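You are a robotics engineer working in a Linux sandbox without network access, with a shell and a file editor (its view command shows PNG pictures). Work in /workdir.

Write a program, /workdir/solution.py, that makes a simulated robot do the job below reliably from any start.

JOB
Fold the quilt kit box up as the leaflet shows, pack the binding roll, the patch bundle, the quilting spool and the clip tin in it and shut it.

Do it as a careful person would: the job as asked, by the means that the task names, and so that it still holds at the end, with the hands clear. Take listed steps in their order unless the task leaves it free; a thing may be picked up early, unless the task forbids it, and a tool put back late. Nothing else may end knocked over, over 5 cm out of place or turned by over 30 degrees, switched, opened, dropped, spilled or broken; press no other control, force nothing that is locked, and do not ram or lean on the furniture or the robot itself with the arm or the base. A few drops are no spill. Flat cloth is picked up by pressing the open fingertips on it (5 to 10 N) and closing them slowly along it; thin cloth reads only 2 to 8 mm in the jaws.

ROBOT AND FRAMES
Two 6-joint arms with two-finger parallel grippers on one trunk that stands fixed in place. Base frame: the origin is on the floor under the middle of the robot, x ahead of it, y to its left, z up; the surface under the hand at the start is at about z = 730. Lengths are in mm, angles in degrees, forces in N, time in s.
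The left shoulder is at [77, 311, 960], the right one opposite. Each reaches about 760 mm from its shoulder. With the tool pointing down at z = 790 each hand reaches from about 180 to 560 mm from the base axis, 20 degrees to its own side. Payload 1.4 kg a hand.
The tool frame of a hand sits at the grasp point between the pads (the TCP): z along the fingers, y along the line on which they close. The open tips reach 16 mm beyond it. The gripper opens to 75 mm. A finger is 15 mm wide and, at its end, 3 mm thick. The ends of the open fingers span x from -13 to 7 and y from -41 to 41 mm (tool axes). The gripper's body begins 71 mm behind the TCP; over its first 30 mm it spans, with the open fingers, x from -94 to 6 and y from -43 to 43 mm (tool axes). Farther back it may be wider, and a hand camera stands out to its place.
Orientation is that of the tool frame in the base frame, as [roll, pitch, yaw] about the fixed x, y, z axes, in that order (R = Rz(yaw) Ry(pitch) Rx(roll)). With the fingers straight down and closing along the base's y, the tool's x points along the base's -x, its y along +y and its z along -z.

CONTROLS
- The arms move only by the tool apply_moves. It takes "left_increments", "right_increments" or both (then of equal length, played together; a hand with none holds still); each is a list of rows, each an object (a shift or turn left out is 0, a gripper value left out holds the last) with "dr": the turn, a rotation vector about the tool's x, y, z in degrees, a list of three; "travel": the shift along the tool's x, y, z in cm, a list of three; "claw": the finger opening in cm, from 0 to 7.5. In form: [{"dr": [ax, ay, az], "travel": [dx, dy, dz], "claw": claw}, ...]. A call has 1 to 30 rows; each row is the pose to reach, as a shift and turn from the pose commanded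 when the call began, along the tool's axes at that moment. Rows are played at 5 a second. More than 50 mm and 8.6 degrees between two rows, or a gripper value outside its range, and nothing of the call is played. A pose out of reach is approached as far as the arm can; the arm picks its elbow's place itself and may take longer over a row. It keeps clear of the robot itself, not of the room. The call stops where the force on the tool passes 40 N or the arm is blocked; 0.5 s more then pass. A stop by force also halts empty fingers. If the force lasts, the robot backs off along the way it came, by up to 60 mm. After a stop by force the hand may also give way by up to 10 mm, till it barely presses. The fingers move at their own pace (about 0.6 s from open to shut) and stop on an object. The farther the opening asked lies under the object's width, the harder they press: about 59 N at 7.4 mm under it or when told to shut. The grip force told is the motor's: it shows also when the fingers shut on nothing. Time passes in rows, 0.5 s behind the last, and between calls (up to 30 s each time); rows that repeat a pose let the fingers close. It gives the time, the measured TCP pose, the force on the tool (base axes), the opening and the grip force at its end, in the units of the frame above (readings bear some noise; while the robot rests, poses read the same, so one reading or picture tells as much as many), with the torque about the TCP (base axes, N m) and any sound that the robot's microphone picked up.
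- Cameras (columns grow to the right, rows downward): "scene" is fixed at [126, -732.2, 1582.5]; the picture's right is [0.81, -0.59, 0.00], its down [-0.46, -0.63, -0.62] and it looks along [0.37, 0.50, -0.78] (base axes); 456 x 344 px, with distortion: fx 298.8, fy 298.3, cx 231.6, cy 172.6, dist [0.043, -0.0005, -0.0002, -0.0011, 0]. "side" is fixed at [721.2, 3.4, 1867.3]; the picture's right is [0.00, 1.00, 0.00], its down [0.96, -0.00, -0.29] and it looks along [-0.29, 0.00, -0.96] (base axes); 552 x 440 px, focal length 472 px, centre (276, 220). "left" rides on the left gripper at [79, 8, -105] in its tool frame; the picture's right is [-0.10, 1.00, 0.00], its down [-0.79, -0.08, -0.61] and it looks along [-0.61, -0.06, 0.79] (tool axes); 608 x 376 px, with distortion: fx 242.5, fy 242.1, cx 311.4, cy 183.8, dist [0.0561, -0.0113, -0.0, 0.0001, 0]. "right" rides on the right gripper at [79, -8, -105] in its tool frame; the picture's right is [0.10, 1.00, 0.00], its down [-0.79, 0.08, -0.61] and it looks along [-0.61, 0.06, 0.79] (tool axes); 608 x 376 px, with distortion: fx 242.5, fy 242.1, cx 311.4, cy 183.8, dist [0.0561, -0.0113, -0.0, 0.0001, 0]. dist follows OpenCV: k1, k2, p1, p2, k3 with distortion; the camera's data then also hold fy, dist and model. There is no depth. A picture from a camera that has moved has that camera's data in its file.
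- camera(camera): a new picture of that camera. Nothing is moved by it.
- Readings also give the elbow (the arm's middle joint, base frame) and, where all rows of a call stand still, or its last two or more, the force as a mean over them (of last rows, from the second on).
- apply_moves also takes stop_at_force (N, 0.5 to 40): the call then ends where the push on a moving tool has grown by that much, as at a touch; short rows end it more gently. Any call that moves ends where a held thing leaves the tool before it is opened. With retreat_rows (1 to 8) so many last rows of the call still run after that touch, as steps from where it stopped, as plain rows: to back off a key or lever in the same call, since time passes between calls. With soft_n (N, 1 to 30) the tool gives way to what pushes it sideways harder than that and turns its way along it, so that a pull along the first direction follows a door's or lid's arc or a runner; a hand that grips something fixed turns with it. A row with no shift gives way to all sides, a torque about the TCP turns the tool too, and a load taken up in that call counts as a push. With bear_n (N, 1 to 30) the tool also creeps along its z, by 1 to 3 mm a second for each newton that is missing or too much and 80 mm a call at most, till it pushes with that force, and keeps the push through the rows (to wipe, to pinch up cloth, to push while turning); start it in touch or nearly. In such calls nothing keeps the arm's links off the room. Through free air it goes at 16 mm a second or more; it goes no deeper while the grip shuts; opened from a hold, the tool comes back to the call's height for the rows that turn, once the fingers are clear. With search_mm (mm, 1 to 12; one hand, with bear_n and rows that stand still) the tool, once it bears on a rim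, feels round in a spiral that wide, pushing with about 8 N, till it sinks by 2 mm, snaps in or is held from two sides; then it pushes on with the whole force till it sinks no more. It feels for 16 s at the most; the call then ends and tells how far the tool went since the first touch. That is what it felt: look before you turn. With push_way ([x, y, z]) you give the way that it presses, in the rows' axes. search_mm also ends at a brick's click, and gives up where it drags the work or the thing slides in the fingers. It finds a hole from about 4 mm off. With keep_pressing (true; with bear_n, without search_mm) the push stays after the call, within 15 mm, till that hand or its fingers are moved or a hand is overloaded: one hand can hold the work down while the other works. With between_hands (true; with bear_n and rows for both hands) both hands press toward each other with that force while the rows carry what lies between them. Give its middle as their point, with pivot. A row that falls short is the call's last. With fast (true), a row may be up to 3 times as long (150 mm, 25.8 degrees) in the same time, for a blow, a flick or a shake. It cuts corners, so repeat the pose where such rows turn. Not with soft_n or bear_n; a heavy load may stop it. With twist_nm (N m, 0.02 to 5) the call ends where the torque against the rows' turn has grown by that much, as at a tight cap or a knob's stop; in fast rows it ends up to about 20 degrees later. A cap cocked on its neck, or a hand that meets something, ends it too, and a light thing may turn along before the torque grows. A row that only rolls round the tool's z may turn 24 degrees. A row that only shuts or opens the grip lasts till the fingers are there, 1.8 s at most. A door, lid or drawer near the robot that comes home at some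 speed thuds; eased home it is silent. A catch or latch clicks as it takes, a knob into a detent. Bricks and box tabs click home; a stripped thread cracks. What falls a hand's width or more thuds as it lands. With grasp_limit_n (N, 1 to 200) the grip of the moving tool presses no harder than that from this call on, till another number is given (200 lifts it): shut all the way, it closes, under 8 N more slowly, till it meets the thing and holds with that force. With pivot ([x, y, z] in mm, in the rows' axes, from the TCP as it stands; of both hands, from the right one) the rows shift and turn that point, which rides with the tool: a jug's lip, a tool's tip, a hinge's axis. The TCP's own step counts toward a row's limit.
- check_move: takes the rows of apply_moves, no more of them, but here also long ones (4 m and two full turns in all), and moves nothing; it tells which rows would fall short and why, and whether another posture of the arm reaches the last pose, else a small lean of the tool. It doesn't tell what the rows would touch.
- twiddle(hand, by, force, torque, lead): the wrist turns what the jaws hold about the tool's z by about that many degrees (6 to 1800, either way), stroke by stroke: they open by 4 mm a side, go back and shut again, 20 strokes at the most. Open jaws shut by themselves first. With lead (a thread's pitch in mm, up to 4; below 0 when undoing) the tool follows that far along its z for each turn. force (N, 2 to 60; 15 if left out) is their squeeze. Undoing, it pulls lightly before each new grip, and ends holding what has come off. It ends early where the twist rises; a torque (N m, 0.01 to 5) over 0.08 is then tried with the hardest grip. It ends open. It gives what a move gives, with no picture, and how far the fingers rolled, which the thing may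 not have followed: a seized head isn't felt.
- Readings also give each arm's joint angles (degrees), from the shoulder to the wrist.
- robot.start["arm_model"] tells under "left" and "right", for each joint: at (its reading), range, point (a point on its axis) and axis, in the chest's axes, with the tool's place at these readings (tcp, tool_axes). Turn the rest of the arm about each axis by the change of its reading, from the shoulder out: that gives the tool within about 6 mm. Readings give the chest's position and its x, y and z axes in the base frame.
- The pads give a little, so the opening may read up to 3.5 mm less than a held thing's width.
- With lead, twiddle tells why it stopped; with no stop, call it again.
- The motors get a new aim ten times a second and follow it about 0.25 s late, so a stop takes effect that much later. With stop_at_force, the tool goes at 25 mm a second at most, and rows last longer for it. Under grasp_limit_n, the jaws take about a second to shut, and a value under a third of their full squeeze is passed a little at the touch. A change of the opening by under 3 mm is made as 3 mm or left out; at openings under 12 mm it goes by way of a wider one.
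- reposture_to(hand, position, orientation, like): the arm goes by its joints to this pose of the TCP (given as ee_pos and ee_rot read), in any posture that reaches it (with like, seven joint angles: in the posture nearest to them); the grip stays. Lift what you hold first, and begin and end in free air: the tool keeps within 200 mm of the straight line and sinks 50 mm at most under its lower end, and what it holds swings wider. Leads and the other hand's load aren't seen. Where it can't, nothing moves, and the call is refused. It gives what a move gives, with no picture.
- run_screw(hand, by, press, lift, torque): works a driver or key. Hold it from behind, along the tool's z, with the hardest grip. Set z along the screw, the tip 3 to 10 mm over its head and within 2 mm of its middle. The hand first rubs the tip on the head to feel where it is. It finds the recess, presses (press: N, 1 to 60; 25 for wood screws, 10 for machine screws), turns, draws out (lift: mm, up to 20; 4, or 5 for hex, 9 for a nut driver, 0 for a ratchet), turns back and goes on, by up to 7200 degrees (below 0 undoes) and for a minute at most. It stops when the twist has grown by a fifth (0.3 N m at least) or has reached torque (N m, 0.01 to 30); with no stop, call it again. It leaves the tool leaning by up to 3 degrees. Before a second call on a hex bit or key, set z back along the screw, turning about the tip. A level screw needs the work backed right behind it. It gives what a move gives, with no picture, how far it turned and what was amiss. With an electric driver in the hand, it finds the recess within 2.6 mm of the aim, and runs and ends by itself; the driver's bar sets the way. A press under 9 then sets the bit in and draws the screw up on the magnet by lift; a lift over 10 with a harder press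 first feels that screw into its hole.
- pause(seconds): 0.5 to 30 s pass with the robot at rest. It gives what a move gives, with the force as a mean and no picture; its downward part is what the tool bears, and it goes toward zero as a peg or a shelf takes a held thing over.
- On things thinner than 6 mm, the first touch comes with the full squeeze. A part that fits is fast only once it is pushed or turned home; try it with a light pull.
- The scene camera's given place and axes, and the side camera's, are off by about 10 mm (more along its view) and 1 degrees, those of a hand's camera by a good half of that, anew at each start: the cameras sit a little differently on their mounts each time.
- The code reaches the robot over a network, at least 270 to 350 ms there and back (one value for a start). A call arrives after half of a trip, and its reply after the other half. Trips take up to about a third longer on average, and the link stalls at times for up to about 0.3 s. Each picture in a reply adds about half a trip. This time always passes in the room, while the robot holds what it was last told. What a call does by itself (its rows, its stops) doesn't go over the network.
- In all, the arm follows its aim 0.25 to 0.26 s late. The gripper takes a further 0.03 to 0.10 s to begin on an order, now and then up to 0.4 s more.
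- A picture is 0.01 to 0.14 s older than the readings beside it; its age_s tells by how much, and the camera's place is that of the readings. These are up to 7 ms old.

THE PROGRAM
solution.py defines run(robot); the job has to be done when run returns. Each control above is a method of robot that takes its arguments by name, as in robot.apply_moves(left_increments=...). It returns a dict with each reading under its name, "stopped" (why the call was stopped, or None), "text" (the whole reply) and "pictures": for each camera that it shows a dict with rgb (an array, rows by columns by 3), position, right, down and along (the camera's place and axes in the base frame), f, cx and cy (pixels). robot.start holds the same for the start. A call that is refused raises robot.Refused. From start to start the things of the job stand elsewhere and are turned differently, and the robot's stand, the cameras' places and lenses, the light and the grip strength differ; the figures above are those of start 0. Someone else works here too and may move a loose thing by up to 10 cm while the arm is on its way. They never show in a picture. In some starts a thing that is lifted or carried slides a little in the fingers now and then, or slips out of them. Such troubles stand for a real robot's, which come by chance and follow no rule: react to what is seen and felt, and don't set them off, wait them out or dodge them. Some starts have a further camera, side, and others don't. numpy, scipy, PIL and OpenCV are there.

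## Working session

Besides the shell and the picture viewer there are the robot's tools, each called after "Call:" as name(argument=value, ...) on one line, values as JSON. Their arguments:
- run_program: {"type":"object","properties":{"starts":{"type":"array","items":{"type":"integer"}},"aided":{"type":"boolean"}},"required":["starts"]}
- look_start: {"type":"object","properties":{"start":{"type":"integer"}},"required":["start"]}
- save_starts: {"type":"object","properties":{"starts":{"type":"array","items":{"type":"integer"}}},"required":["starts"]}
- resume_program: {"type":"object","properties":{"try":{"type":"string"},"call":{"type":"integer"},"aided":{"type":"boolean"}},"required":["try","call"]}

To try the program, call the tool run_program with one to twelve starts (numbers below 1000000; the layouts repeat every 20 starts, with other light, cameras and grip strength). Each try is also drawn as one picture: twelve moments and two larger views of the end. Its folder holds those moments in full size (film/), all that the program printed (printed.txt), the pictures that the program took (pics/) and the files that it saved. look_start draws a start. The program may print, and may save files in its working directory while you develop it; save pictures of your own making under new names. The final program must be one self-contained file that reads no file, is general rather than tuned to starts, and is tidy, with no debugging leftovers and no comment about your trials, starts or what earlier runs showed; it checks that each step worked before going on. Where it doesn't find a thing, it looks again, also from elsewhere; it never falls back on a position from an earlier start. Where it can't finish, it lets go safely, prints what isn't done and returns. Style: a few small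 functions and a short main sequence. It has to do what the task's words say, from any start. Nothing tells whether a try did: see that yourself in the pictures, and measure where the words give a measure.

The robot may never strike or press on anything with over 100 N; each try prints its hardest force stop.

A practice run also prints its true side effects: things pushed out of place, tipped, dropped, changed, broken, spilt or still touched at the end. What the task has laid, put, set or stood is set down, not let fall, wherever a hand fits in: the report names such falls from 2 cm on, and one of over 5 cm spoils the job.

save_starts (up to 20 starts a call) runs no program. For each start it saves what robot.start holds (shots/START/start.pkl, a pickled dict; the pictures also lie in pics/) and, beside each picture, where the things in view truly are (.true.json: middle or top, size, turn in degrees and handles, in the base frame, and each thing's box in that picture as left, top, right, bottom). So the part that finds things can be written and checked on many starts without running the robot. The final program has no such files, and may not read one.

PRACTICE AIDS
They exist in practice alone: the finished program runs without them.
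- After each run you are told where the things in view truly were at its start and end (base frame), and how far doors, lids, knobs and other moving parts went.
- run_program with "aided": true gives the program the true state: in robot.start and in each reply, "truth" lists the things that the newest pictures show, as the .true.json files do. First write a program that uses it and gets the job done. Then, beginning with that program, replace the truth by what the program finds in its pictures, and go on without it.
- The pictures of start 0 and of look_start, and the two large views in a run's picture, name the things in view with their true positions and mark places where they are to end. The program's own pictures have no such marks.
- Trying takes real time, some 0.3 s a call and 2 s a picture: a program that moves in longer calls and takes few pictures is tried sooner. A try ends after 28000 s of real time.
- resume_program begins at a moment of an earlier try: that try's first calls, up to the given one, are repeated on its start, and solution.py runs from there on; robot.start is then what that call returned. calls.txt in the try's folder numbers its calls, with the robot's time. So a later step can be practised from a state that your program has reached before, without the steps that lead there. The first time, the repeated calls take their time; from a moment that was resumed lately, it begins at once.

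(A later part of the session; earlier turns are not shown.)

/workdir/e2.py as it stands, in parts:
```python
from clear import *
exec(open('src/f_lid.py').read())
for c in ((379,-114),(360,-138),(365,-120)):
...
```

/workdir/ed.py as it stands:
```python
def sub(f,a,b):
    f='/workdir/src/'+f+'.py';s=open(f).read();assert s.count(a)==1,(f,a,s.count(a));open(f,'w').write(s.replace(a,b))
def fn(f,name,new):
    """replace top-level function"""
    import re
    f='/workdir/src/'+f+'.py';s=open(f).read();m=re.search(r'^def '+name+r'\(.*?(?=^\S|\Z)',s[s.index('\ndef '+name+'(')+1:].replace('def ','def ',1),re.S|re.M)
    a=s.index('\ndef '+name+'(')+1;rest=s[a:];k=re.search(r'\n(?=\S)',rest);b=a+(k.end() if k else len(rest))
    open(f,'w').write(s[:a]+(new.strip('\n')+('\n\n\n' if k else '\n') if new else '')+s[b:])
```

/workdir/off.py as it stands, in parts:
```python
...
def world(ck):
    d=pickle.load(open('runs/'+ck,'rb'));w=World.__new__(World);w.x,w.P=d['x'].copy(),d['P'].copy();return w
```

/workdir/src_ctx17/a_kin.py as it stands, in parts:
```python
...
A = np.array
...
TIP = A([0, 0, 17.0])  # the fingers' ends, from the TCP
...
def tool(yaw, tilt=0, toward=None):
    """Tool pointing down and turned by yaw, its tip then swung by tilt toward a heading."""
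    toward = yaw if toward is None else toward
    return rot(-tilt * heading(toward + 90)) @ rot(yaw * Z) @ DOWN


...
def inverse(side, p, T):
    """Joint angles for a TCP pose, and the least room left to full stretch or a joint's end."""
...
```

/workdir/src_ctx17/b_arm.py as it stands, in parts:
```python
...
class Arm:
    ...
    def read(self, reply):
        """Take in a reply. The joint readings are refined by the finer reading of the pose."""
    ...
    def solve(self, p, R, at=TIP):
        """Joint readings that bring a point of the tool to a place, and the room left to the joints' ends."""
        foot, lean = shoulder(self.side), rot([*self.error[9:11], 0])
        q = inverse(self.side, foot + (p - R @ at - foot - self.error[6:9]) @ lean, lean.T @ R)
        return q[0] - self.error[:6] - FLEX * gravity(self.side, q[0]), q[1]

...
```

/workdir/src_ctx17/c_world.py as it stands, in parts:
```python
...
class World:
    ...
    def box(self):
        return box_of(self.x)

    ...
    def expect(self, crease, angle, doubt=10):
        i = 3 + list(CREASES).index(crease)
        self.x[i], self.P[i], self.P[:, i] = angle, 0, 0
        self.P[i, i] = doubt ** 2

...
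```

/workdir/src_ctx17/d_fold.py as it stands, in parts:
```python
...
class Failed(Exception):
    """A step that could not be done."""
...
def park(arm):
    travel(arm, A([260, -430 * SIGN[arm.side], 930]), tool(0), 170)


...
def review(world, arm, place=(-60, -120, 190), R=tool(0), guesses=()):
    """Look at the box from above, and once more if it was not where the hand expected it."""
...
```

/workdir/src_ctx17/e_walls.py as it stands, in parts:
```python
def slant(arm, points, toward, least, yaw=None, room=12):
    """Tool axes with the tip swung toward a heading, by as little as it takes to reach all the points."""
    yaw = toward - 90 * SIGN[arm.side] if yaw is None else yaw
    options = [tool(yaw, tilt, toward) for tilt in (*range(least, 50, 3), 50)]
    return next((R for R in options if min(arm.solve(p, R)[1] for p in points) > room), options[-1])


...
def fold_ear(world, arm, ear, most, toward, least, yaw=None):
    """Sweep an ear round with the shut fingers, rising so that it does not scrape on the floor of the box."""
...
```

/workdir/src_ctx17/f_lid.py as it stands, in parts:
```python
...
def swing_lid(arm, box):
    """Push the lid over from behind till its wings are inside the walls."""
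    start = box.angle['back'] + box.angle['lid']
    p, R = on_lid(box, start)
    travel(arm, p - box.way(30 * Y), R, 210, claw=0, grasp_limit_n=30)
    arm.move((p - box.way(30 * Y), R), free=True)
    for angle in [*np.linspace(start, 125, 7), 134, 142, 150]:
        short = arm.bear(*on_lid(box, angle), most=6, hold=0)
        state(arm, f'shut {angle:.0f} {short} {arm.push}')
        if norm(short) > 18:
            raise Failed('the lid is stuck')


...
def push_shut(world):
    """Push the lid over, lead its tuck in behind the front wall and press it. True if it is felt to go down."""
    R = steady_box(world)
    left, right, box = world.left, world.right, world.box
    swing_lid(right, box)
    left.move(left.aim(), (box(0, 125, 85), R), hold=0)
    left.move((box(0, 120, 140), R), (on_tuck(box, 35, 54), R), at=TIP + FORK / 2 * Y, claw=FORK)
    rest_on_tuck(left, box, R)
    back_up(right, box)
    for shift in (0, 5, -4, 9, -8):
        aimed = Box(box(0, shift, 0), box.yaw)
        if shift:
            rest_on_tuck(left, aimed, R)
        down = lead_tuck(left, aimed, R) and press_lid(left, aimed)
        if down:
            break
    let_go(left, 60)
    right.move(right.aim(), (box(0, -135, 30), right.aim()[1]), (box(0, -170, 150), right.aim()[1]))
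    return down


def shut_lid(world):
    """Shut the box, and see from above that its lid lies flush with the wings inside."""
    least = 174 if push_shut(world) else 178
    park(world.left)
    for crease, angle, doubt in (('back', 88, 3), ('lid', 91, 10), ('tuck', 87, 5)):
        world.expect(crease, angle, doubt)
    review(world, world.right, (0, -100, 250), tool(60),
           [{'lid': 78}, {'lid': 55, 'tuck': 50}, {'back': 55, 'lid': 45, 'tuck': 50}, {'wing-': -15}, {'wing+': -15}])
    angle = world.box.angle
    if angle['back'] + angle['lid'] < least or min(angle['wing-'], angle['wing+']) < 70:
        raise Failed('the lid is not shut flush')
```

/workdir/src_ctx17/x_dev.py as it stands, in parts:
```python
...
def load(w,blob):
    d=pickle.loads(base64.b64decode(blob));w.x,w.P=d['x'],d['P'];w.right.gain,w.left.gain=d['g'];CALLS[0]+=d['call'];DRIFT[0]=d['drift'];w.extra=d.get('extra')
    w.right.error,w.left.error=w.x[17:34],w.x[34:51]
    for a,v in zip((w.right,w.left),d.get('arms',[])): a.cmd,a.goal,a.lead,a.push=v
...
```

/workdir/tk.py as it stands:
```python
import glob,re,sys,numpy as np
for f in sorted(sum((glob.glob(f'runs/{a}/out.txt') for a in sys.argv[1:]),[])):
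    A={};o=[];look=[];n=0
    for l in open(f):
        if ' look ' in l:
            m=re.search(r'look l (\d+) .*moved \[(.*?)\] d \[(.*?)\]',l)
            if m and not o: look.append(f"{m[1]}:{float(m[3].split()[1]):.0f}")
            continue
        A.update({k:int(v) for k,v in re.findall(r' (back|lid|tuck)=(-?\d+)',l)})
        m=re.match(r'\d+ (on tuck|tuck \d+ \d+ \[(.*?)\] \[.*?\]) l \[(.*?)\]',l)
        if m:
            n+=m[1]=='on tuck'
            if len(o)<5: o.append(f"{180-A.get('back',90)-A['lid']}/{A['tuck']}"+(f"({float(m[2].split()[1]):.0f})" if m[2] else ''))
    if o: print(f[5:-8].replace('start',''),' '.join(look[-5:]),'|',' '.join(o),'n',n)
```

```bash
cd /workdir && for d in runs/132*; do echo $d; grep -m4 " back ear+ [0-9]" $d/out.txt | sed -e 's/  */ /g; s/\[ /[/g' | cut -c1-110; done
```

```text
runs/132_start3000
210 back ear+ 4 r [93.7 -125.8 12.7] F [8. -1. -2.] w 0.0 g 45 back ear+=13 d [6.5 -0.6 -0.5] 
211 back ear+ 2 r [76. -119.2 17.7] F [8. -4. -3.] w 0.0 g 46 back ear+=38 d [6.5 -0.6 -0.5] 
212 back ear+ 2 r [58.2 -101.8 24.1] F [7. -5. -4.] w 0.0 g 45 back ear+=74 d [6.5 -0.6 -0.5] 
213 back ear+ 3 r [52.7 -79.9 20. ] F [7. -4. -2.] w 0.0 g 45 back ear+=105 d [6.5 -0.6 -0.5] 
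runs/132_start3002
207 back ear+ 3 r [94.4 -129.2 14.1] F [9. -2. -3.] w 0.0 g 22 back ear+=10 d [-5.9 4.3 0. ] 
208 back ear+ 1 r [73.8 -120. 16. ] F [9. -3. -2.] w 0.0 g 23 back ear+=37 d [-5.9 4.3 0. ] 
209 back ear+ 4 r [56.8 -101.2 22. ] F [7. -4. -2.] w 0.0 g 22 back ear+=73 d [-5.9 4.3 0. ] 
210 back ear+ 3 r [53.3 -78.9 20.5] F [7. -3. -2.] w 0.0 g 22 back ear+=105 d [-5.9 4.3 0. ] 
runs/132_start3004
228 back ear+ 1 r [95.9 -128.2 16.9] F [9. -3. -3.] w 0.0 g 41 back ear+=10 d [-1.5 -0.1 0.2] 
229 back ear+ 2 r [76.8 -120.7 19.7] F [9. -3. -3.] w 0.0 g 41 back ear+=35 d [-1.5 -0.1 0.2] 
230 back ear+ 4 r [55.1 -103.4 23.5] F [8. -4. -3.] w 0.0 g 41 back ear+=72 d [-1.5 -0.1 0.2] 
231 back ear+ 2 r [53.1 -80.7 22.4] F [7. -3. -3.] w 0.0 g 41 back ear+=103 d [-1.5 -0.1 0.2] 
runs/132_start3005
204 back ear+ 55 r [140.9 -122.5 21. ] F [4. 4. 11.] w 0.0 g 46 d [1. -3.1 -0. ] 
236 back ear+ 62 r [147.9 -127.1 18.3] F [1. 8. 12.] w 0.0 g 0 d [3.4 0.2 -0.1] 
258 back ear+ 56 r [141. -122.2 20.6] F [-3. 10. 13.] w 0.0 g 30 d [3.5 -0. -0. ] 
278 back ear+ 56 r [141.7 -122.7 18.8] F [-4. 11. 12.] w 0.0 g 34 d [4.8 -1.3 -0.6] 
runs/132_start3007
214 back ear+ 4 r [94.1 -125.9 16.4] F [9. -2. -2.] w 0.0 g 11 back ear+=11 d [-0.4 5.5 0.2] 
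215 back ear+ 2 r [75.3 -119.1 17.4] F [7. -4. -3.] w 0.0 g 11 back ear+=39 d [-0.4 5.5 0.2] 
216 back ear+ 4 r [55.2 -104.8 22.9] F [7. -4. -2.] w 0.0 g 11 back ear+=71 d [-0.4 5.5 0.2] 
217 back ear+ 5 r [50.5 -80. 20.5] F [7. -3. -3.] w 0.0 g 11 back ear+=105 d [-0.4 5.5 0.2] 
runs/132_start3011
215 back ear+ 47 r [135. -118.7 20.6] F [4. 5. 9.] w 0.0 g 0 d [0.5 -2.4 -0.2] 
246 back ear+ 52 r [139.6 -124.9 18.4] F [-1. 7. 11.] w 0.0 g 0 d [2.8 0.9 -0.1] 
277 back ear+ 48 r [134.7 -121.6 19.3] F [-4. 10. 11.] w 0.0 g 44 d [3. 0.8 -0.4] 
299 back ear+ 45 r [130.8 -119.8 20. ] F [-5. 10. 12.] w 0.0 g 40 back ear+=-20 d [2.6 0.7 -0.5] 
runs/132_start3013
214 back ear+ 7 r [90. -128. 12.2] F [11. -2. -4.] w 0.0 g 43 side+=92 back ear+=16 d [-5.2 -0.1 -0.2] 
215 back ear+ 1 r [73.6 -121.3 17.6] F [9. -4. -2.] w 0.0 g 43 back ear+=39 d [-5.2 -0.1 -0.2] 
216 back ear+ 6 r [52.6 -103.2 21.5] F [7. -5. -2.] w 0.0 g 43 back ear+=75 d [-5.2 -0.1 -0.2] 
217 back ear+ 5 r [50. -78.8 19.9] F [8. -3. -3.] w 0.0 g 43 back ear+=106 d [-5.2 -0.1 -0.2] 
runs/132_start3016
206 back ear+ 6 r [92.5 -124. 12.9] F [8. -2. -3.] w 0.0 g 46 side+=91 back ear+=14 d [-6.4 2.2 0.1] 
207 back ear+ 2 r [73.6 -119. 16.8] F [8. -3. -3.] w 0.0 g 45 back ear+=40 d [-6.4 2.2 0.1] 
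208 back ear+ 3 r [56.5 -104.7 21.6] F [8. -3. -2.] w 0.0 g 45 back ear+=70 d [-6.4 2.2 0.1] 
209 back ear+ 4 r [52. -79.3 20.3] F [8. -4. -3.] w 0.0 g 45 back ear+=105 d [-6.4 2.2 0.1] 
runs/132_start3018
210 back ear+ 3 r [93.9 -129.1 15.8] F [9. -2. -2.] w 0.0 g 0 back ear+=13 d [4.1 -4.1 -0.7] 
211 back ear+ 1 r [74.3 -122. 20.5] F [8. -3. -4.] w 0.0 g 0 back ear+=38 d [4.1 -4.1 -0.7] 
212 back ear+ 3 r [56. -104. 25.5] F [7. -4. -3.] w 0.0 g 0 back ear+=72 d [4.1 -4.1 -0.7] 
213 back ear+ 1 r [53.3 -81.4 24. ] F [7. -4. -3.] w 0.0 g 0 back ear+=102 d [4.1 -4.1 -0.7] 
runs/132_start3019
207 back ear+ 5 r [92. -127.4 14.6] F [9. -2. -3.] w 0.0 g 46 back ear+=13 d [-12.6 2.7 0.3] 
208 back ear+ 1 r [75.5 -120.8 18.4] F [9. -4. -3.] w 0.0 g 46 back ear+=36 d [-12.6 2.7 0.3] 
209 back ear+ 4 r [55.2 -103.8 22.5] F [7. -4. -3.] w 0.0 g 46 back ear+=73 d [-12.6 2.7 0.3] 
210 back ear+ 4 r [51. -79.1 20.6] F [8. -4. -3.] w 0.0 g 46 back ear+=108 d [-12.6 2.7 0.3] 
```

```bash
cd /workdir && grep -n "def fold_ear(" -A28 final_125.py; grep -n "def sweep_back_ears" -A14 final_125.py; ls runs/132_start3005 runs/132_start3005/film | head -60; sed -n 195,210p runs/132_start3005/calls.txt | cut -c1-200
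```

```text
898:def fold_ear(world, arm, ear, most, toward, least, yaw=None):
899-    """Sweep an ear round with the shut fingers, rising so that it does not scrape on the floor of the box."""
900-    box, (_, point, out) = world.box, CREASES[ear]
901-    end, hand, middle = out[1], np.sign(point[0]), 97
902-    stops = [(box(hand * (middle + 51) + 6, end * 116, 16), 0), (box(hand * (middle + 15), end * 126, 16), 0)]
903-    for a in range(0, most + 1, 15):
904-        r, z = 46 - min(a, 120) / 25, np.interp(a, [0, 60, 75, 120], [16, 25, 25, 15])
905-        stops.append((box(hand * (middle - r * sin(a)), end * (82 + r * cos(a)), z),
906-                      box.way([-hand * cos(a), -end * sin(a), 0]) * min(a / 60 + 0.3, 1.5)))
907-    R = slant(arm, [p for p, _ in stops], toward, least, yaw)
908-    travel(arm, stops[0][0], R, claw=0, grasp_limit_n=30)
909-    arm.move((stops[0][0], R), step=20, free=True)
910-    arm.settle(2)
911-    for i in range(1, len(stops), 2):
912-        arm.move(*[(p, R, push) for p, push in stops[i:i + 2]], hold=0)
913-    away = box(hand * 52, end * 118, 16)
914-    arm.move((box(hand * 56, end * 62, 15), R), (box(hand * 52, end * 90, 15), R), (away, R), (away + 65 * Z, R))
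915-    world.expect(ear, 0.58 * (most - 13))
916-
917-
918-def straddle(arm, box, hand):
919-    """Press one finger on the floor of the box, and hold a side upright with the other."""
920-    p, R = box(hand * 42, -45, CARD), rot(box.way(20 * X)) @ tool(box.yaw + 90)
921-    at = lambda opening: TIP + hand * opening / 2 * Y
922-    travel(arm, p, R, 80, at(75), claw=75, grasp_limit_n=200)
923-    arm.move((p + 7 * Z, R), at=at, step=25, free=True)
924-    arm.settle(2)
925-    arm.move((p, R), (p, R, -20 * Z), at=at, step=4)
926-    arm.move((p, R, -20 * Z, 54.5), at=at)
1408:def sweep_back_ears(world, ears):
1409-    """The left hand holds the box down while the right one turns the ears in."""
1410-    left, p = world.left, world.box(0, 40, CARD)
1411-    hold(left, p, slant(left, [p], -70, 35))
1412-    for ear in ears:
1413-        fold_ear(world, world.right, ear, 120, 90, 15, -70 if '+' in ear else -60)
1414-    let_go(left)
1415-    left.move((world.box(0, 190, 120), left.aim()[1]))
1416-
1417-
1418-def sweep_front_ears(world, ears):
1419-    """The right hand holds the box and a side while the left one turns its ear in."""
1420-    left, right = world.left, world.right
1421-    for ear in ears:
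1422-        hand, toward, yaw = (1, -55, None) if '+' in ear else (-1, -90, 37)
runs/132_start3005:
calls.txt
ck_1.pkl
film
film.png
log.pkl
out.txt
pics
printed.txt
solution.py
v012.jpg
v015.jpg
v018.jpg
v021.jpg
v024.jpg
v027.jpg
v039.jpg
v051.jpg
v061.jpg
v078.jpg
v081.jpg
v094.jpg
v107.jpg
v118.jpg
v130.jpg
v146.jpg
v150.jpg
v162.jpg
v175.jpg
v180.jpg
v183.jpg
v186.jpg
v189.jpg
v223.jpg
v243.jpg
v265.jpg
v285.jpg

runs/132_start3005/film:
00_0s.png
01_28s.png
02_51s.png
03_80s.png
04_105s.png
05_153s.png
06_194s.png
07_243s.png
08_306s.png
09_397s.png
10_494s.png
11_592s.png
195 409.6 s apply_moves
196 411.4 s apply_moves
197 413.0 s apply_moves
198 417.1 s apply_moves
199 418.2 s reposture_to
200 420.5 s apply_moves
201 422.0 s apply_moves
202 423.4 s apply_moves
203 424.9 s apply_moves
204 426.7 s apply_moves
205 428.7 s apply_moves
206 430.5 s apply_moves
207 433.7 s apply_moves
208 434.8 s reposture_to
209 437.0 s apply_moves
210 438.5 s apply_moves
```

View /workdir/runs/132_start3005/film.png

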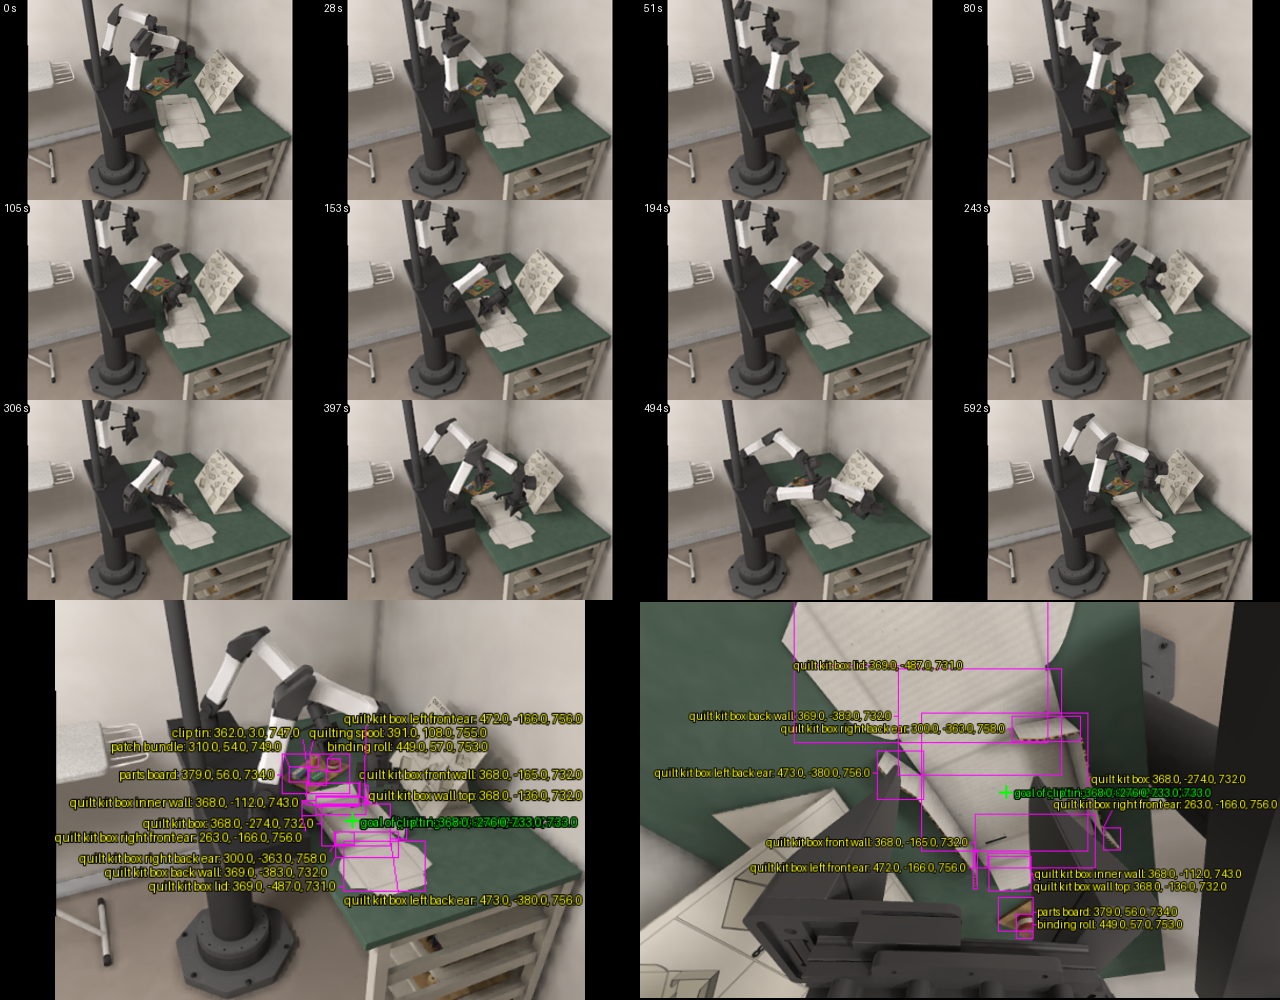

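```bash
cd /workdir && cat > t.py <<'E'
import pickle,numpy as np,sys
np.set_printoptions(precision=0,suppress=True,linewidth=200)
for r,t0,t1 in (('132_start3005',412,432),('132_start3000',400,440)):
    L=pickle.load(open(f'runs/{r}/log.pkl','rb'))
    for e in L:
        o=e['o']
        if t0<o['clock']<t1 and e['side']=='right': print(o['clock'],np.array(o['right_ee_pos']),np.array(o['right_ee_rot']),'q',np.delete(o['right_joint angles'],2),'cmd',e['cmd'],o['right_force'],o['right_elbow'])
    print()
E
python3 t.py
```

```text
417.1 [ 537. -397.  798.] [149. -32. 123.] q [-27.  86.  20.  84.  48.  35.] cmd [-27.  91.  13.  88.  46.  36.] [-1.2, -0.8, 0.9] [312.1, -429.1, 979.0]
420.5 [ 520. -393.  758.] [151. -36. 122.] q [-28.  92.  19.  85.  47.  33.] cmd [-28.  98.  13.  88.  49.  33.] [-4.5, 3.3, 9.7] [312.1, -432.2, 952.0]
422.0 [ 511. -391.  762.] [150. -38. 123.] q [-28.  89.  26.  84.  46.  32.] cmd [-29.  99.  13. 104.  49.  34.] [10.6, -5.1, 5.6] [310.1, -434.0, 965.1]
423.4 [ 511. -391.  762.] [150. -38. 123.] q [-28.  89.  26.  84.  46.  32.] cmd [-28.  99.  13.  96.  49.  34.] [10.0, -5.4, 4.9] [310.1, -434.0, 965.1]
424.9 [ 511. -391.  762.] [150. -38. 123.] q [-28.  89.  26.  84.  46.  32.] cmd [-28.  99.  13.  96.  49.  34.] [10.1, -4.4, 6.2] [310.1, -434.0, 965.1]
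426.7 [ 510. -398.  760.] [147. -37. 124.] q [-29.  88.  27.  82.  45.  30.] cmd [-32. 100.  13.  88.  50.  29.] [4.2, 3.9, 10.7] [308.0, -438.2, 968.1]
428.7 [ 510. -394.  764.] [147. -38. 125.] q [-29.  86.  32.  80.  44.  30.] cmd [-29.  86.  29.  81.  43.  31.] [9.7, -8.0, -4.1] [308.0, -437.0, 978.0]
430.5 [ 515. -398.  833.] [145. -35. 125.] q [-29.  76.  35.  84.  44.  31.] cmd [-29.  78.  29.  88.  43.  31.] [-1.1, 0.7, -2.4] [302.1, -434.1, 1023.9]

418.7 [ 532. -329.  836.] [177. -15. 108.] q [-13.  64.  44.  77.  75.  59.] cmd [-13.  65.  44.  77.  74.  61.] [-13.3, 2.6, -0.3] [309.8, -358.0, 1076.0]
422.2 [ 509. -327.  762.] [178. -16. 108.] q [-14.  64.  62.  61.  75.  58.] cmd [-14.  62.  62.  60.  75.  58.] [10.0, -0.8, -3.0] [309.9, -360.1, 1076.1]
423.6 [ 511. -329.  764.] [177. -16. 108.] q [-14.  64.  62.  61.  75.  58.] cmd [-14.  62.  61.  60.  74.  58.] [4.5, 0.1, -3.6] [309.0, -361.1, 1078.0]
425.1 [ 512. -330.  767.] [177. -16. 107.] q [-14.  63.  62.  61.  75.  59.] cmd [-14.  61.  61.  61.  74.  60.] [3.5, 0.2, -3.1] [308.2, -361.0, 1079.0]
426.6 [ 514. -331.  769.] [177. -16. 107.] q [-14.  63.  61.  61.  75.  59.] cmd [-14.  61.  61.  61.  74.  60.] [-0.1, 0.9, -3.7] [308.2, -361.0, 1079.0]
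427.8 [ 472. -338.  759.] [178. -16. 107.] q [-16.  57.  77.  53.  75.  56.] cmd [-17.  54.  78.  52.  75.  55.] [7.9, -1.1, -1.8] [291.0, -367.1, 1105.9]
429.0 [ 453. -331.  763.] [177. -16. 108.] q [-16.  51.  87.  48.  75.  56.] cmd [-16.  49.  88.  49.  75.  57.] [7.7, -4.2, -2.8] [276.9, -362.0, 1126.1]
430.3 [ 436. -313.  770.] [177. -16. 107.] q [-14.  47.  94.  46.  75.  58.] cmd [-14.  45.  95.  45.  74.  59.] [6.7, -4.4, -3.7] [265.7, -352.0, 1140.9]
431.6 [ 430. -292.  766.] [177. -16. 108.] q [-11.  46.  97.  43.  74.  60.] cmd [-11.  44.  98.  42.  73.  62.] [7.5, -3.6, -2.5] [264.9, -341.1, 1145.1]
432.8 [ 438. -272.  762.] [176. -16. 108.] q [-8. 46. 97. 41. 74. 64.] cmd [-8. 47. 97. 39. 73. 65.] [-6.8, 0.1, 3.7] [267.0, -330.1, 1144.0]
434.2 [ 432. -334.  764.] [176. -15. 106.] q [-17.  46.  95.  43.  75.  56.] cmd [-17.  48.  95.  44.  76.  55.] [-5.4, 1.8, 1.9] [262.0, -362.0, 1141.8]
435.8 [ 433. -334.  825.] [176. -15. 107.] q [-17.  39.  92.  54.  75.  55.] cmd [-17.  38.  91.  55.  76.  55.] [0.2, 0.9, -3.0] [239.1, -354.9, 1164.0]
438.1 [ 235. -329.  837.] [174. -15. 118.] q [-29.   6. 138.  45.  77.  33.] cmd [-30.   6. 138.  44.  77.  32.] [4.9, -0.2, -0.4] [102.1, -324.2, 1222.1]
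```

```bash
cd /workdir && cat > t.py <<'E'
exec(open('src/a_kin.py').read())
for p in ([522,-390,746],[535,-390,746],[545,-400,746],[522,-336,746],[540,-336,746]):
  print(p)
  for toward in (90,70,50,30):
    print('  ',toward,[(t,round(inverse('right',A(p)-tool(-70,t,toward)@TIP,tool(-70,t,toward))[1])) for t in (15,21,27,33,42,50)])
E
python3 t.py
```

```text
[522, -390, 746]
   90 [(15, 20), (21, 10), (27, 0), (33, -11), (42, -29), (50, -46)]
   70 [(15, 32), (21, 32), (27, 31), (33, 30), (42, 26), (50, 17)]
   50 [(15, 43), (21, 47), (27, 51), (33, 54), (42, 47), (50, 39)]
   30 [(15, 51), (21, 59), (27, 67), (33, 62), (42, 54), (50, 47)]
[535, -390, 746]
   90 [(15, 8), (21, -2), (27, -12), (33, -22), (42, -40), (50, -56)]
   70 [(15, 28), (21, 28), (27, 27), (33, 24), (42, 16), (50, 7)]
   50 [(15, 40), (21, 44), (27, 49), (33, 53), (42, 47), (50, 39)]
   30 [(15, 49), (21, 57), (27, 65), (33, 62), (42, 54), (50, 47)]
[545, -400, 746]
   90 [(15, -5), (21, -15), (27, -25), (33, -36), (42, -53), (50, -70)]
   70 [(15, 17), (21, 16), (27, 13), (33, 10), (42, 2), (50, -7)]
   50 [(15, 36), (21, 41), (27, 45), (33, 49), (42, 47), (50, 39)]
   30 [(15, 46), (21, 54), (27, 62), (33, 62), (42, 54), (50, 47)]
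[522, -336, 746]
   90 [(15, 27), (21, 24), (27, 20), (33, 14), (42, -3), (50, -17)]
   70 [(15, 38), (21, 40), (27, 41), (33, 41), (42, 40), (50, 38)]
   50 [(15, 48), (21, 53), (27, 59), (33, 57), (42, 48), (50, 40)]
   30 [(15, 56), (21, 61), (27, 61), (33, 61), (42, 57), (50, 51)]
[540, -336, 746]
   90 [(15, 21), (21, 14), (27, 6), (33, -3), (42, -18), (50, -33)]
   70 [(15, 34), (21, 36), (27, 37), (33, 37), (42, 37), (50, 35)]
   50 [(15, 44), (21, 50), (27, 56), (33, 57), (42, 49), (50, 41)]
   30 [(15, 52), (21, 60), (27, 60), (33, 60), (42, 57), (50, 51)]
```

View /workdir/runs/132_start3000/v768.jpg

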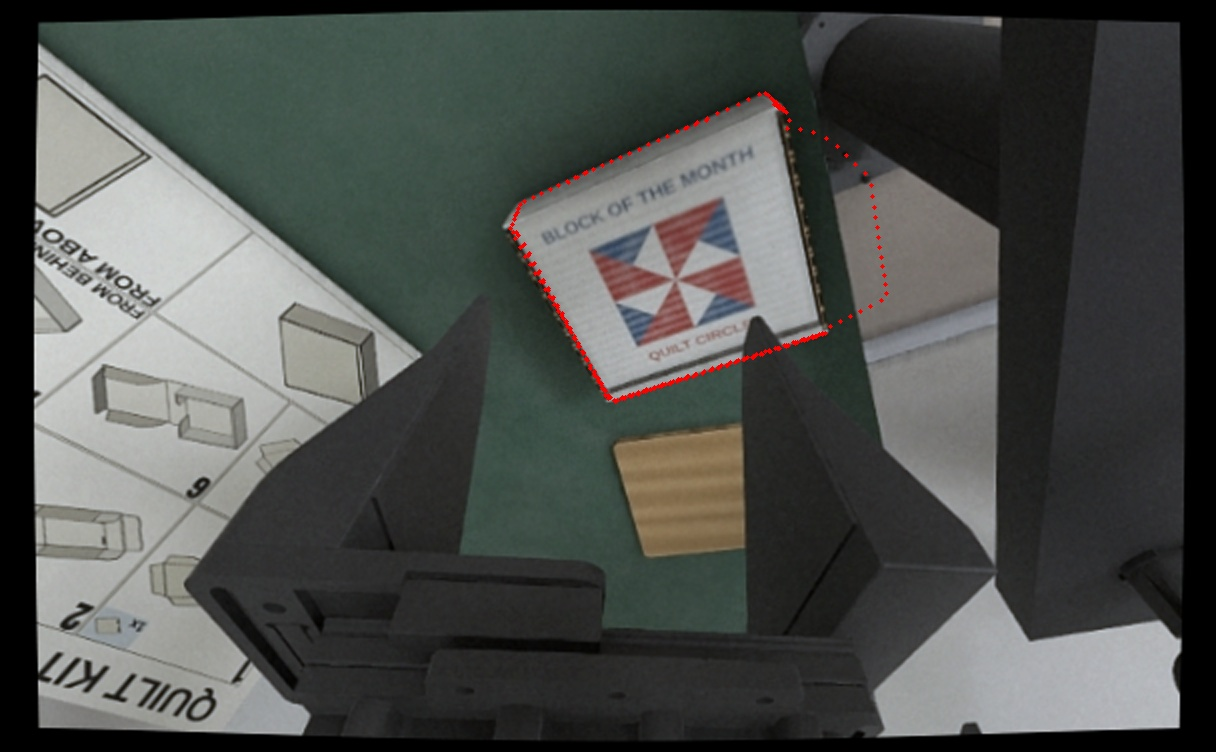

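```bash
cd /workdir && for d in runs/132* runs/128*; do tail -4 $d/out.txt | grep "DBG.*DBG.*DBG.*DBG.*DBG [-0-9]* [0-9]* look" | cut -c1-200; done; python3 tk.py '132*'; grep -h " ear r" runs/132*/out.txt | awk 'NR%2==1' | sed -e 's/  */ /g; s/\[ /[/g' | cut -c1-100; grep -c "carry on" runs/132*/out.txt
```

```text
DBG -3 DBG 14 DBG -202 DBG 8 DBG -54 768 look r 171 5 [ 363.9 -116.9   -1.5] moved [-3.2  2.9  0.2] d [10.5  1.3 -0.3] top=89(84) inner=89(95) back=92(88) lid=84(93) tuck=56(87) back ear-=86(90) wing-
DBG 0 DBG 2 DBG -171 DBG -68 DBG -2 784 look r 128 0 [ 365.6 -135.8   -1.4] moved [-2.   3.2 -0.1] d [-5.3  5.5  0.3] top=89(82) inner=89(97) back=98(88) lid=79(93) back ear-=86(90) side+=92(89) back 
DBG 2 DBG 4 DBG -192 DBG -44 DBG -31 811 look r 164 0 [ 366.8 -112.6   -0.7] moved [-1.6  5.1  0.5] d [-2.7  1.5  0.1] back=99(88) lid=79(94) back ear-=86(92) back ear+=86(92) wing+=91(88)
DBG 27 DBG -34 DBG -20 DBG -20 DBG -49 DBG -10 DBG -13 DBG 0 285 look r 118 10 [ 377.7 -273.9    0.7] moved [ 1.  -2.1 -0.1] d [ 3.9  0.8 -0.4] inner=32(29) side-=90(86) back ear-=58(74)
DBG -5 DBG 2 DBG -194 DBG -40 DBG -27 779 look r 181 0 [ 361.5 -116.8   -2.2] moved [-1.3  2.8  0. ] d [0.8 7.1 0.7] top=90(82) inner=90(97) back=99(88) lid=79(94) back ear-=86(90) back ear+=86(90) wi
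DBG 23 DBG -23 DBG -26 DBG -28 DBG -52 DBG -18 DBG -15 DBG 2 319 look r 113 9 [ 378.8 -268.7   -0.2] moved [-0.1 -1.3 -0.3] d [ 3.7  2.  -0.2] side-=89(85) back ear-=62(79)
DBG 2 DBG -4 DBG -179 DBG -33 DBG -38 769 look r 165 0 [ 367.8 -113.7   -1.8] moved [-0.8  3.9  0.2] d [-4.5  2.6  0.2] top=90(83) inner=90(96) back=95(88) lid=82(93) back ear-=86(94) back ear+=86(94)
DBG 0 DBG 19 DBG -185 DBG -31 DBG -32 758 look r 178 0 [ 366.4 -118.2   -0.3] moved [-0.3  2.6 -0.3] d [-4.8  3.2 -0.3] top=90(84) inner=89(95) back=96(88) lid=81(93) tuck=52(87) back ear-=86(90) back
DBG 0 DBG 4 DBG -178 DBG -18 DBG -36 769 look r 169 0 [ 365.1 -109.3   -2.2] moved [-0.5  3.  -0.1] d [ 2.3 -2.1 -0.2] top=90(82) inner=89(97) back=96(88) lid=81(93) back ear-=86(90) back ear+=86(90)
DBG 2 DBG 8 DBG -212 DBG -9 DBG -50 765 look r 206 0 [ 368.  -116.3   -1.6] moved [-1.7  3.2 -0.1] d [-10.7   5.6   0.5] top=89(84) inner=89(95) back=97(88) lid=80(93) tuck=53(86) back ear-=86(90) bac
DBG 0 DBG -32 DBG -207 DBG -46 DBG -32 902 look r 173 0 [ 363.4 -116.8   -1.4] moved [-3.4  3.9  0.2] d [-2.6  3.3  0.3] top=90(82) inner=90(97) back=96(88) lid=81(94) back ear-=85(90) back ear+=85(90
DBG -2 DBG -41 DBG -215 DBG -53 DBG -64 742 look r 166 0 [ 361.8 -126.1   -0.5] moved [-3.9  2.5  0.2] d [-1.   2.5  0.1] top=90(82) inner=89(97) back=94(88) lid=82(93) back ear-=85(90) back ear+=85(9
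DBG 1 DBG 10 DBG -247 DBG -52 DBG -49 747 look r 195 0 [ 368.3 -114.7   -2.4] moved [-3.4  3.   0.6] d [2.2 3.6 0.1] top=90(82) inner=89(97) back=99(88) lid=79(93) tuck=50(87) back ear-=85(90) back ea
DBG 2 DBG -37 DBG -167 DBG -21 DBG -39 791 look r 170 0 [ 364.5 -115.    -1.5] moved [-0.1  1.5 -0.4] d [-0.2  3.4 -0.4] top=90(83) inner=89(96) back=95(88) lid=82(94) back ear-=85(90) back ear+=86(90
DBG 279 DBG 19 DBG -8 DBG -11 DBG -114 798 look r 141 10 [ 363.1 -128.7   -2.6] moved [-1.6 -1.9  0. ] d [ 0.7 19.  -0. ] top=89(86) inner=90(93) back=77(52) lid=33(54) tuck=51(45) back ear-=85(90) wi
DBG -3 DBG 4 DBG -177 DBG -14 DBG -42 765 look r 174 0 [ 363.2 -118.8   -1.6] moved [-2.1  2.2 -0. ] d [-4.2  0.5  0.4] top=90(82) inner=90(97) back=97(88) lid=80(93) back ear-=85(90) back ear+=86(90)
DBG 1 DBG 26 DBG -244 DBG -16 DBG -54 810 look r 208 0 [ 370.2 -114.7   -1.2] moved [-3.3  2.  -0.4] d [1.6 2.1 0.3] top=89(83) inner=89(96) back=97(88) lid=81(94) tuck=53(86) back ear-=85(90) back ea
DBG -3 DBG 4 DBG -194 DBG -28 DBG -59 754 look r 183 0 [ 365.7 -112.3   -1.5] moved [-2.   2.3 -0.4] d [ 9.3 -1.6 -0.1] top=90(83) inner=89(96) back=97(88) lid=81(94) back ear-=85(90) back ear+=86(90)
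132_3000 32:1 30:1 27:1 31:1 50:1 | 86/62 26/77(-1) 29/98(3) 29/104(2) 27/104(3) n 1
132_3002 26:6 24:6 26:5 25:5 65:6 | 85/62 25/75(-2) 29/97(3) 29/105(2) 29/107(4) n 1
132_3004 79:3 70:3 68:3 71:3 22:3 | 25/66 24/74(-2) 28/101(1) 28/110(2) 28/110(4) n 1
132_3007 49:8 28:10 38:8 39:9 31:8 | 85/62 26/76(-1) 30/98(2) 30/109(3) 28/109(4) n 1
132_3013 51:4 33:5 28:5 45:4 39:2 | 85/62 26/80(-1) 29/100(2) 29/107(2) 29/110(4) n 1
132_3016 53:4 48:4 41:4 49:4 38:4 | 85/63 25/79(-1) 29/98(3) 29/106(2) 26/109(3) n 1
132_3018 48:-2 47:-5 35:-1 42:-2 52:-4 | 86/62 26/78(-2) 29/98(2) 29/106(2) 27/108(3) n 1
132_3019 32:7 29:6 26:7 28:7 58:7 | 84/63 26/79(0) 30/99(3) 30/106(2) 30/106(3) n 1
560 ear r [-92.1 -55.8 23.3] F [6. -1. 0.] w 7.0 g 24 back ear-=172 d [9.6 1. 0. ] 
572 ear r [95.3 -60.4 24. ] F [-3. -2. 2.] w 6.4 g 30 side+=90 back ear+=172 d [7.6 1. -1.1] 
572 ear r [-93.5 -56.6 22.8] F [6. -0. 0.] w 6.8 g 31 back ear-=172 d [-4.9 4.4 0.6] 
584 ear r [93.8 -59.8 26. ] F [-5. -1. 1.] w 6.5 g 31 side+=90 back ear+=172 d [-6.9 4.4 -0.1] 
592 ear r [-91.5 -54.5 23.5] F [5. -0. -1.] w 6.8 g 35 side-=90 back ear-=172 d [0.5 2.7 0.5] 
602 ear r [96.9 -55.6 29.8] F [-8. -2. 2.] w 7.0 g 24 back ear+=172 d [-0.5 0.7 -0.2] 
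566 ear r [-91.3 -61.5 23.9] F [-3. -3. 1.] w 6.6 g 18 side-=90 back ear-=172 d [2.1 7. 1. ] 
575 ear r [95. -62.1 25. ] F [-7. -4. 2.] w 6.3 g 23 back ear+=172 d [0.1 7. -0.1] 
560 ear r [-92.8 -55.6 23. ] F [6. 1. -0.] w 6.8 g 26 back ear-=172 d [-2.2 2.4 0.4] 
572 ear r [94.7 -61. 25.1] F [-9. -3. 2.] w 6.3 g 30 side+=90 back ear+=172 d [-3.2 2.4 -0.8] 
555 ear r [-91.9 -56.7 23.7] F [5. 1. -0.] w 6.7 g 31 back ear-=172 d [-3.6 4.1 0.1] 
567 ear r [95.2 -61.3 24.7] F [-8. -4. 2.] w 6.4 g 27 side+=90 back ear+=172 d [-5.6 3.1 -0.5] 
565 ear r [-92.3 -57.1 23.5] F [5. 1. 1.] w 6.7 g 22 back ear-=172 d [5.2 -1. 0.1] 
577 ear r [94.7 -60.1 25.6] F [-10. -3. 1.] w 6.2 g 33 side+=90 back ear+=172 d [3.2 0. -1. ] 
562 ear r [-89.6 -59.8 24.3] F [-3. -3. 4.] w 7.3 g 9 side-=90 back ear-=172 d [-6.8 6.4 0.8] 
572 ear r [99. -55.4 29.3] F [-5. -2. 3.] w 7.3 g 28 side+=90 back ear+=172 d [-7.8 4.4 -0.3] 
runs/132_start3000/out.txt:0
runs/132_start3002/out.txt:0
runs/132_start3004/out.txt:0
runs/132_start3005/out.txt:1
runs/132_start3007/out.txt:0
runs/132_start3011/out.txt:1
runs/132_start3013/out.txt:0
runs/132_start3016/out.txt:0
runs/132_start3018/out.txt:0
runs/132_start3019/out.txt:0
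```

```bash
cd /workdir && cat > t.py <<'E'
from ed import *
sub('src/e_walls.py',"""    return next((R for R in options if min(arm.solve(p, R)[1] for p in points) > room), options[-1])""",
"""    return max(options, key=lambda R: min(room, *(arm.solve(p, R)[1] for p in points)))""")
sub('src/h_main.py',"""        fold_ear(world, world.right, ear, 120, 90, 15, -70 if '+' in ear else -60)""",
"""        toward, yaw = (74, -70) if '+' in ear else (90, -60)
        fold_ear(world, world.right, ear, 120, toward, 15, yaw)""")
sub('src/f_lid.py',"for shift in (0, 5, -4, 9, -8):","for shift in (0, 5, -4, -8, 9):")
sub('src/f_lid.py',"    start = box.angle['back'] + box.angle['lid']\n","    start = min(box.angle['back'] + box.angle['lid'], 80)\n")
fn('src/f_lid.py','shut_lid','''def shut_lid(world):
    """Shut the box, and again unless a look from above shows its lid lying flush."""
    for _ in range(3):
        least = 174 if push_shut(world) else 178
        park(world.left)
        for crease, angle, doubt in (('back', 88, 3), ('lid', 91, 10), ('tuck', 87, 5)):
            world.expect(crease, angle, doubt)
        review(world, world.right, (0, -100, 250), tool(60),
               [{'lid': 78}, {'lid': 55, 'tuck': 50}, {'back': 55, 'lid': 45, 'tuck': 50}])
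        if world.box.angle['back'] + world.box.angle['lid'] > least:
            return
    raise Failed('the lid is not shut flush')
''')
E
cat ed.py; python3 t.py; grep -n "def shut_lid" -A16 src/f_lid.py; tail -8 runs/128_start2009/out.txt | cut -c1-330
```

```text
def sub(f,a,b):
    f='/workdir/src/'+f+'.py';s=open(f).read();assert s.count(a)==1,(f,a,s.count(a));open(f,'w').write(s.replace(a,b))
def fn(f,name,new):
    """replace top-level function"""
    import re
    f='/workdir/src/'+f+'.py';s=open(f).read();m=re.search(r'^def '+name+r'\(.*?(?=^\S|\Z)',s[s.index('\ndef '+name+'(')+1:].replace('def ','def ',1),re.S|re.M)
    a=s.index('\ndef '+name+'(')+1;rest=s[a:];k=re.search(r'\n(?=\S)',rest);b=a+(k.end() if k else len(rest))
    open(f,'w').write(s[:a]+(new.strip('\n')+('\n\n\n' if k else '\n') if new else '')+s[b:])
207:def shut_lid(world):
208-    """Shut the box, and see from above that its lid lies flush with the wings inside."""
209-    least = 174 if push_shut(world) else 178
210-    park(world.left)
211-    for crease, angle, doubt in (('back', 88, 3), ('lid', 91, 10), ('tuck', 87, 5)):
212-        world.expect(crease, angle, doubt)
213-    review(world, world.right, (0, -100, 250), tool(60),
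214-           [{'lid': 78}, {'lid': 55, 'tuck': 50}, {'back': 55, 'lid': 45, 'tuck': 50}, {'wing-': -15}, {'wing+': -15}])
215-    angle = world.box.angle
216-    if angle['back'] + angle['lid'] < least or min(angle['wing-'], angle['wing+']) < 70:
217-        raise Failed('the lid is not shut flush')
786 press [ 0.   0.4 -1.2] l [-5.  57.6 66.2] F [-5.  2.  6.] w 55.8 g 0  d [-1.9  3.1 -0. ] 
787 press [ 0.   0.9 -2.7] l [-5.1 56.3 66.5] F [-0.  0. 11.] w 55.8 g 0 tuck=47 d [-1.9  3.1 -0. ] 
788 press [ 0.1  1.9 -5.8] l [-4.1 56.7 66.3] F [-2.  3. 14.] w 55.8 g 0  d [-1.9  3.1 -0. ] 
789 press [ 0.1  3.1 -9.4] l [-3.9 56.7 66.4] F [-2.  1. 19.] w 56.0 g 1  d [-1.9  3.1 -0. ] 
790 press [  0.2   4.3 -13. ] l [-3.4 59.3 64.4] F [-1. -0. 22.] w 56.3 g 2 back=90 lid=85 tuck=44 d [-1.9  3.1 -0. ] 
791 on tuck l [ -3.7  85.9 100.1] F [-3.  1.  3.] w 34.7 g 0 back=86 lid=74 tuck=49 back ear-=91 d [-1.9  3.1 -0.5] 
DBG 279 DBG 19 DBG -8 DBG -11 DBG -114 798 look r 141 10 [ 363.1 -128.7   -2.6] moved [-1.6 -1.9  0. ] d [ 0.7 19.  -0. ] top=89(86) inner=90(93) back=77(52) lid=33(54) tuck=51(45) back ear-=85(90) wing-=92(88) back ear+=85(90) wing+=93(89)
FAILED the lid is not shut flushTraceback (most recent call last):
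  File "/workdir/t.py", line 2, in <module>
    sub('src/e_walls.py',"""    return next((R for R in options if min(arm.solve(p, R)[1] for p in points) > room), options[-1])""",
    ~~~^^^^^^^^^^^^^^^^^^^^^^^^^^^^^^^^^^^^^^^^^^^^^^^^^^^^^^^^^^^^^^^^^^^^^^^^^^^^^^^^^^^^^^^^^^^^^^^^^^^^^^^^^^^^^^^^^^^^^^^^^^^^^
    """    return max(options, key=lambda R: min(room, *(arm.solve(p, R)[1] for p in points)))""")
    ^^^^^^^^^^^^^^^^^^^^^^^^^^^^^^^^^^^^^^^^^^^^^^^^^^^^^^^^^^^^^^^^^^^^^^^^^^^^^^^^^^^^^^^^^^^^^^
  File "/workdir/ed.py", line 2, in sub
    f='/workdir/src/'+f+'.py';s=open(f).read();assert s.count(a)==1,(f,a,s.count(a));open(f,'w').write(s.replace(a,b))
                                ~~~~^^^
FileNotFoundError: [Errno 2] No such file or directory: '/workdir/src/src/e_walls.py.py'
```

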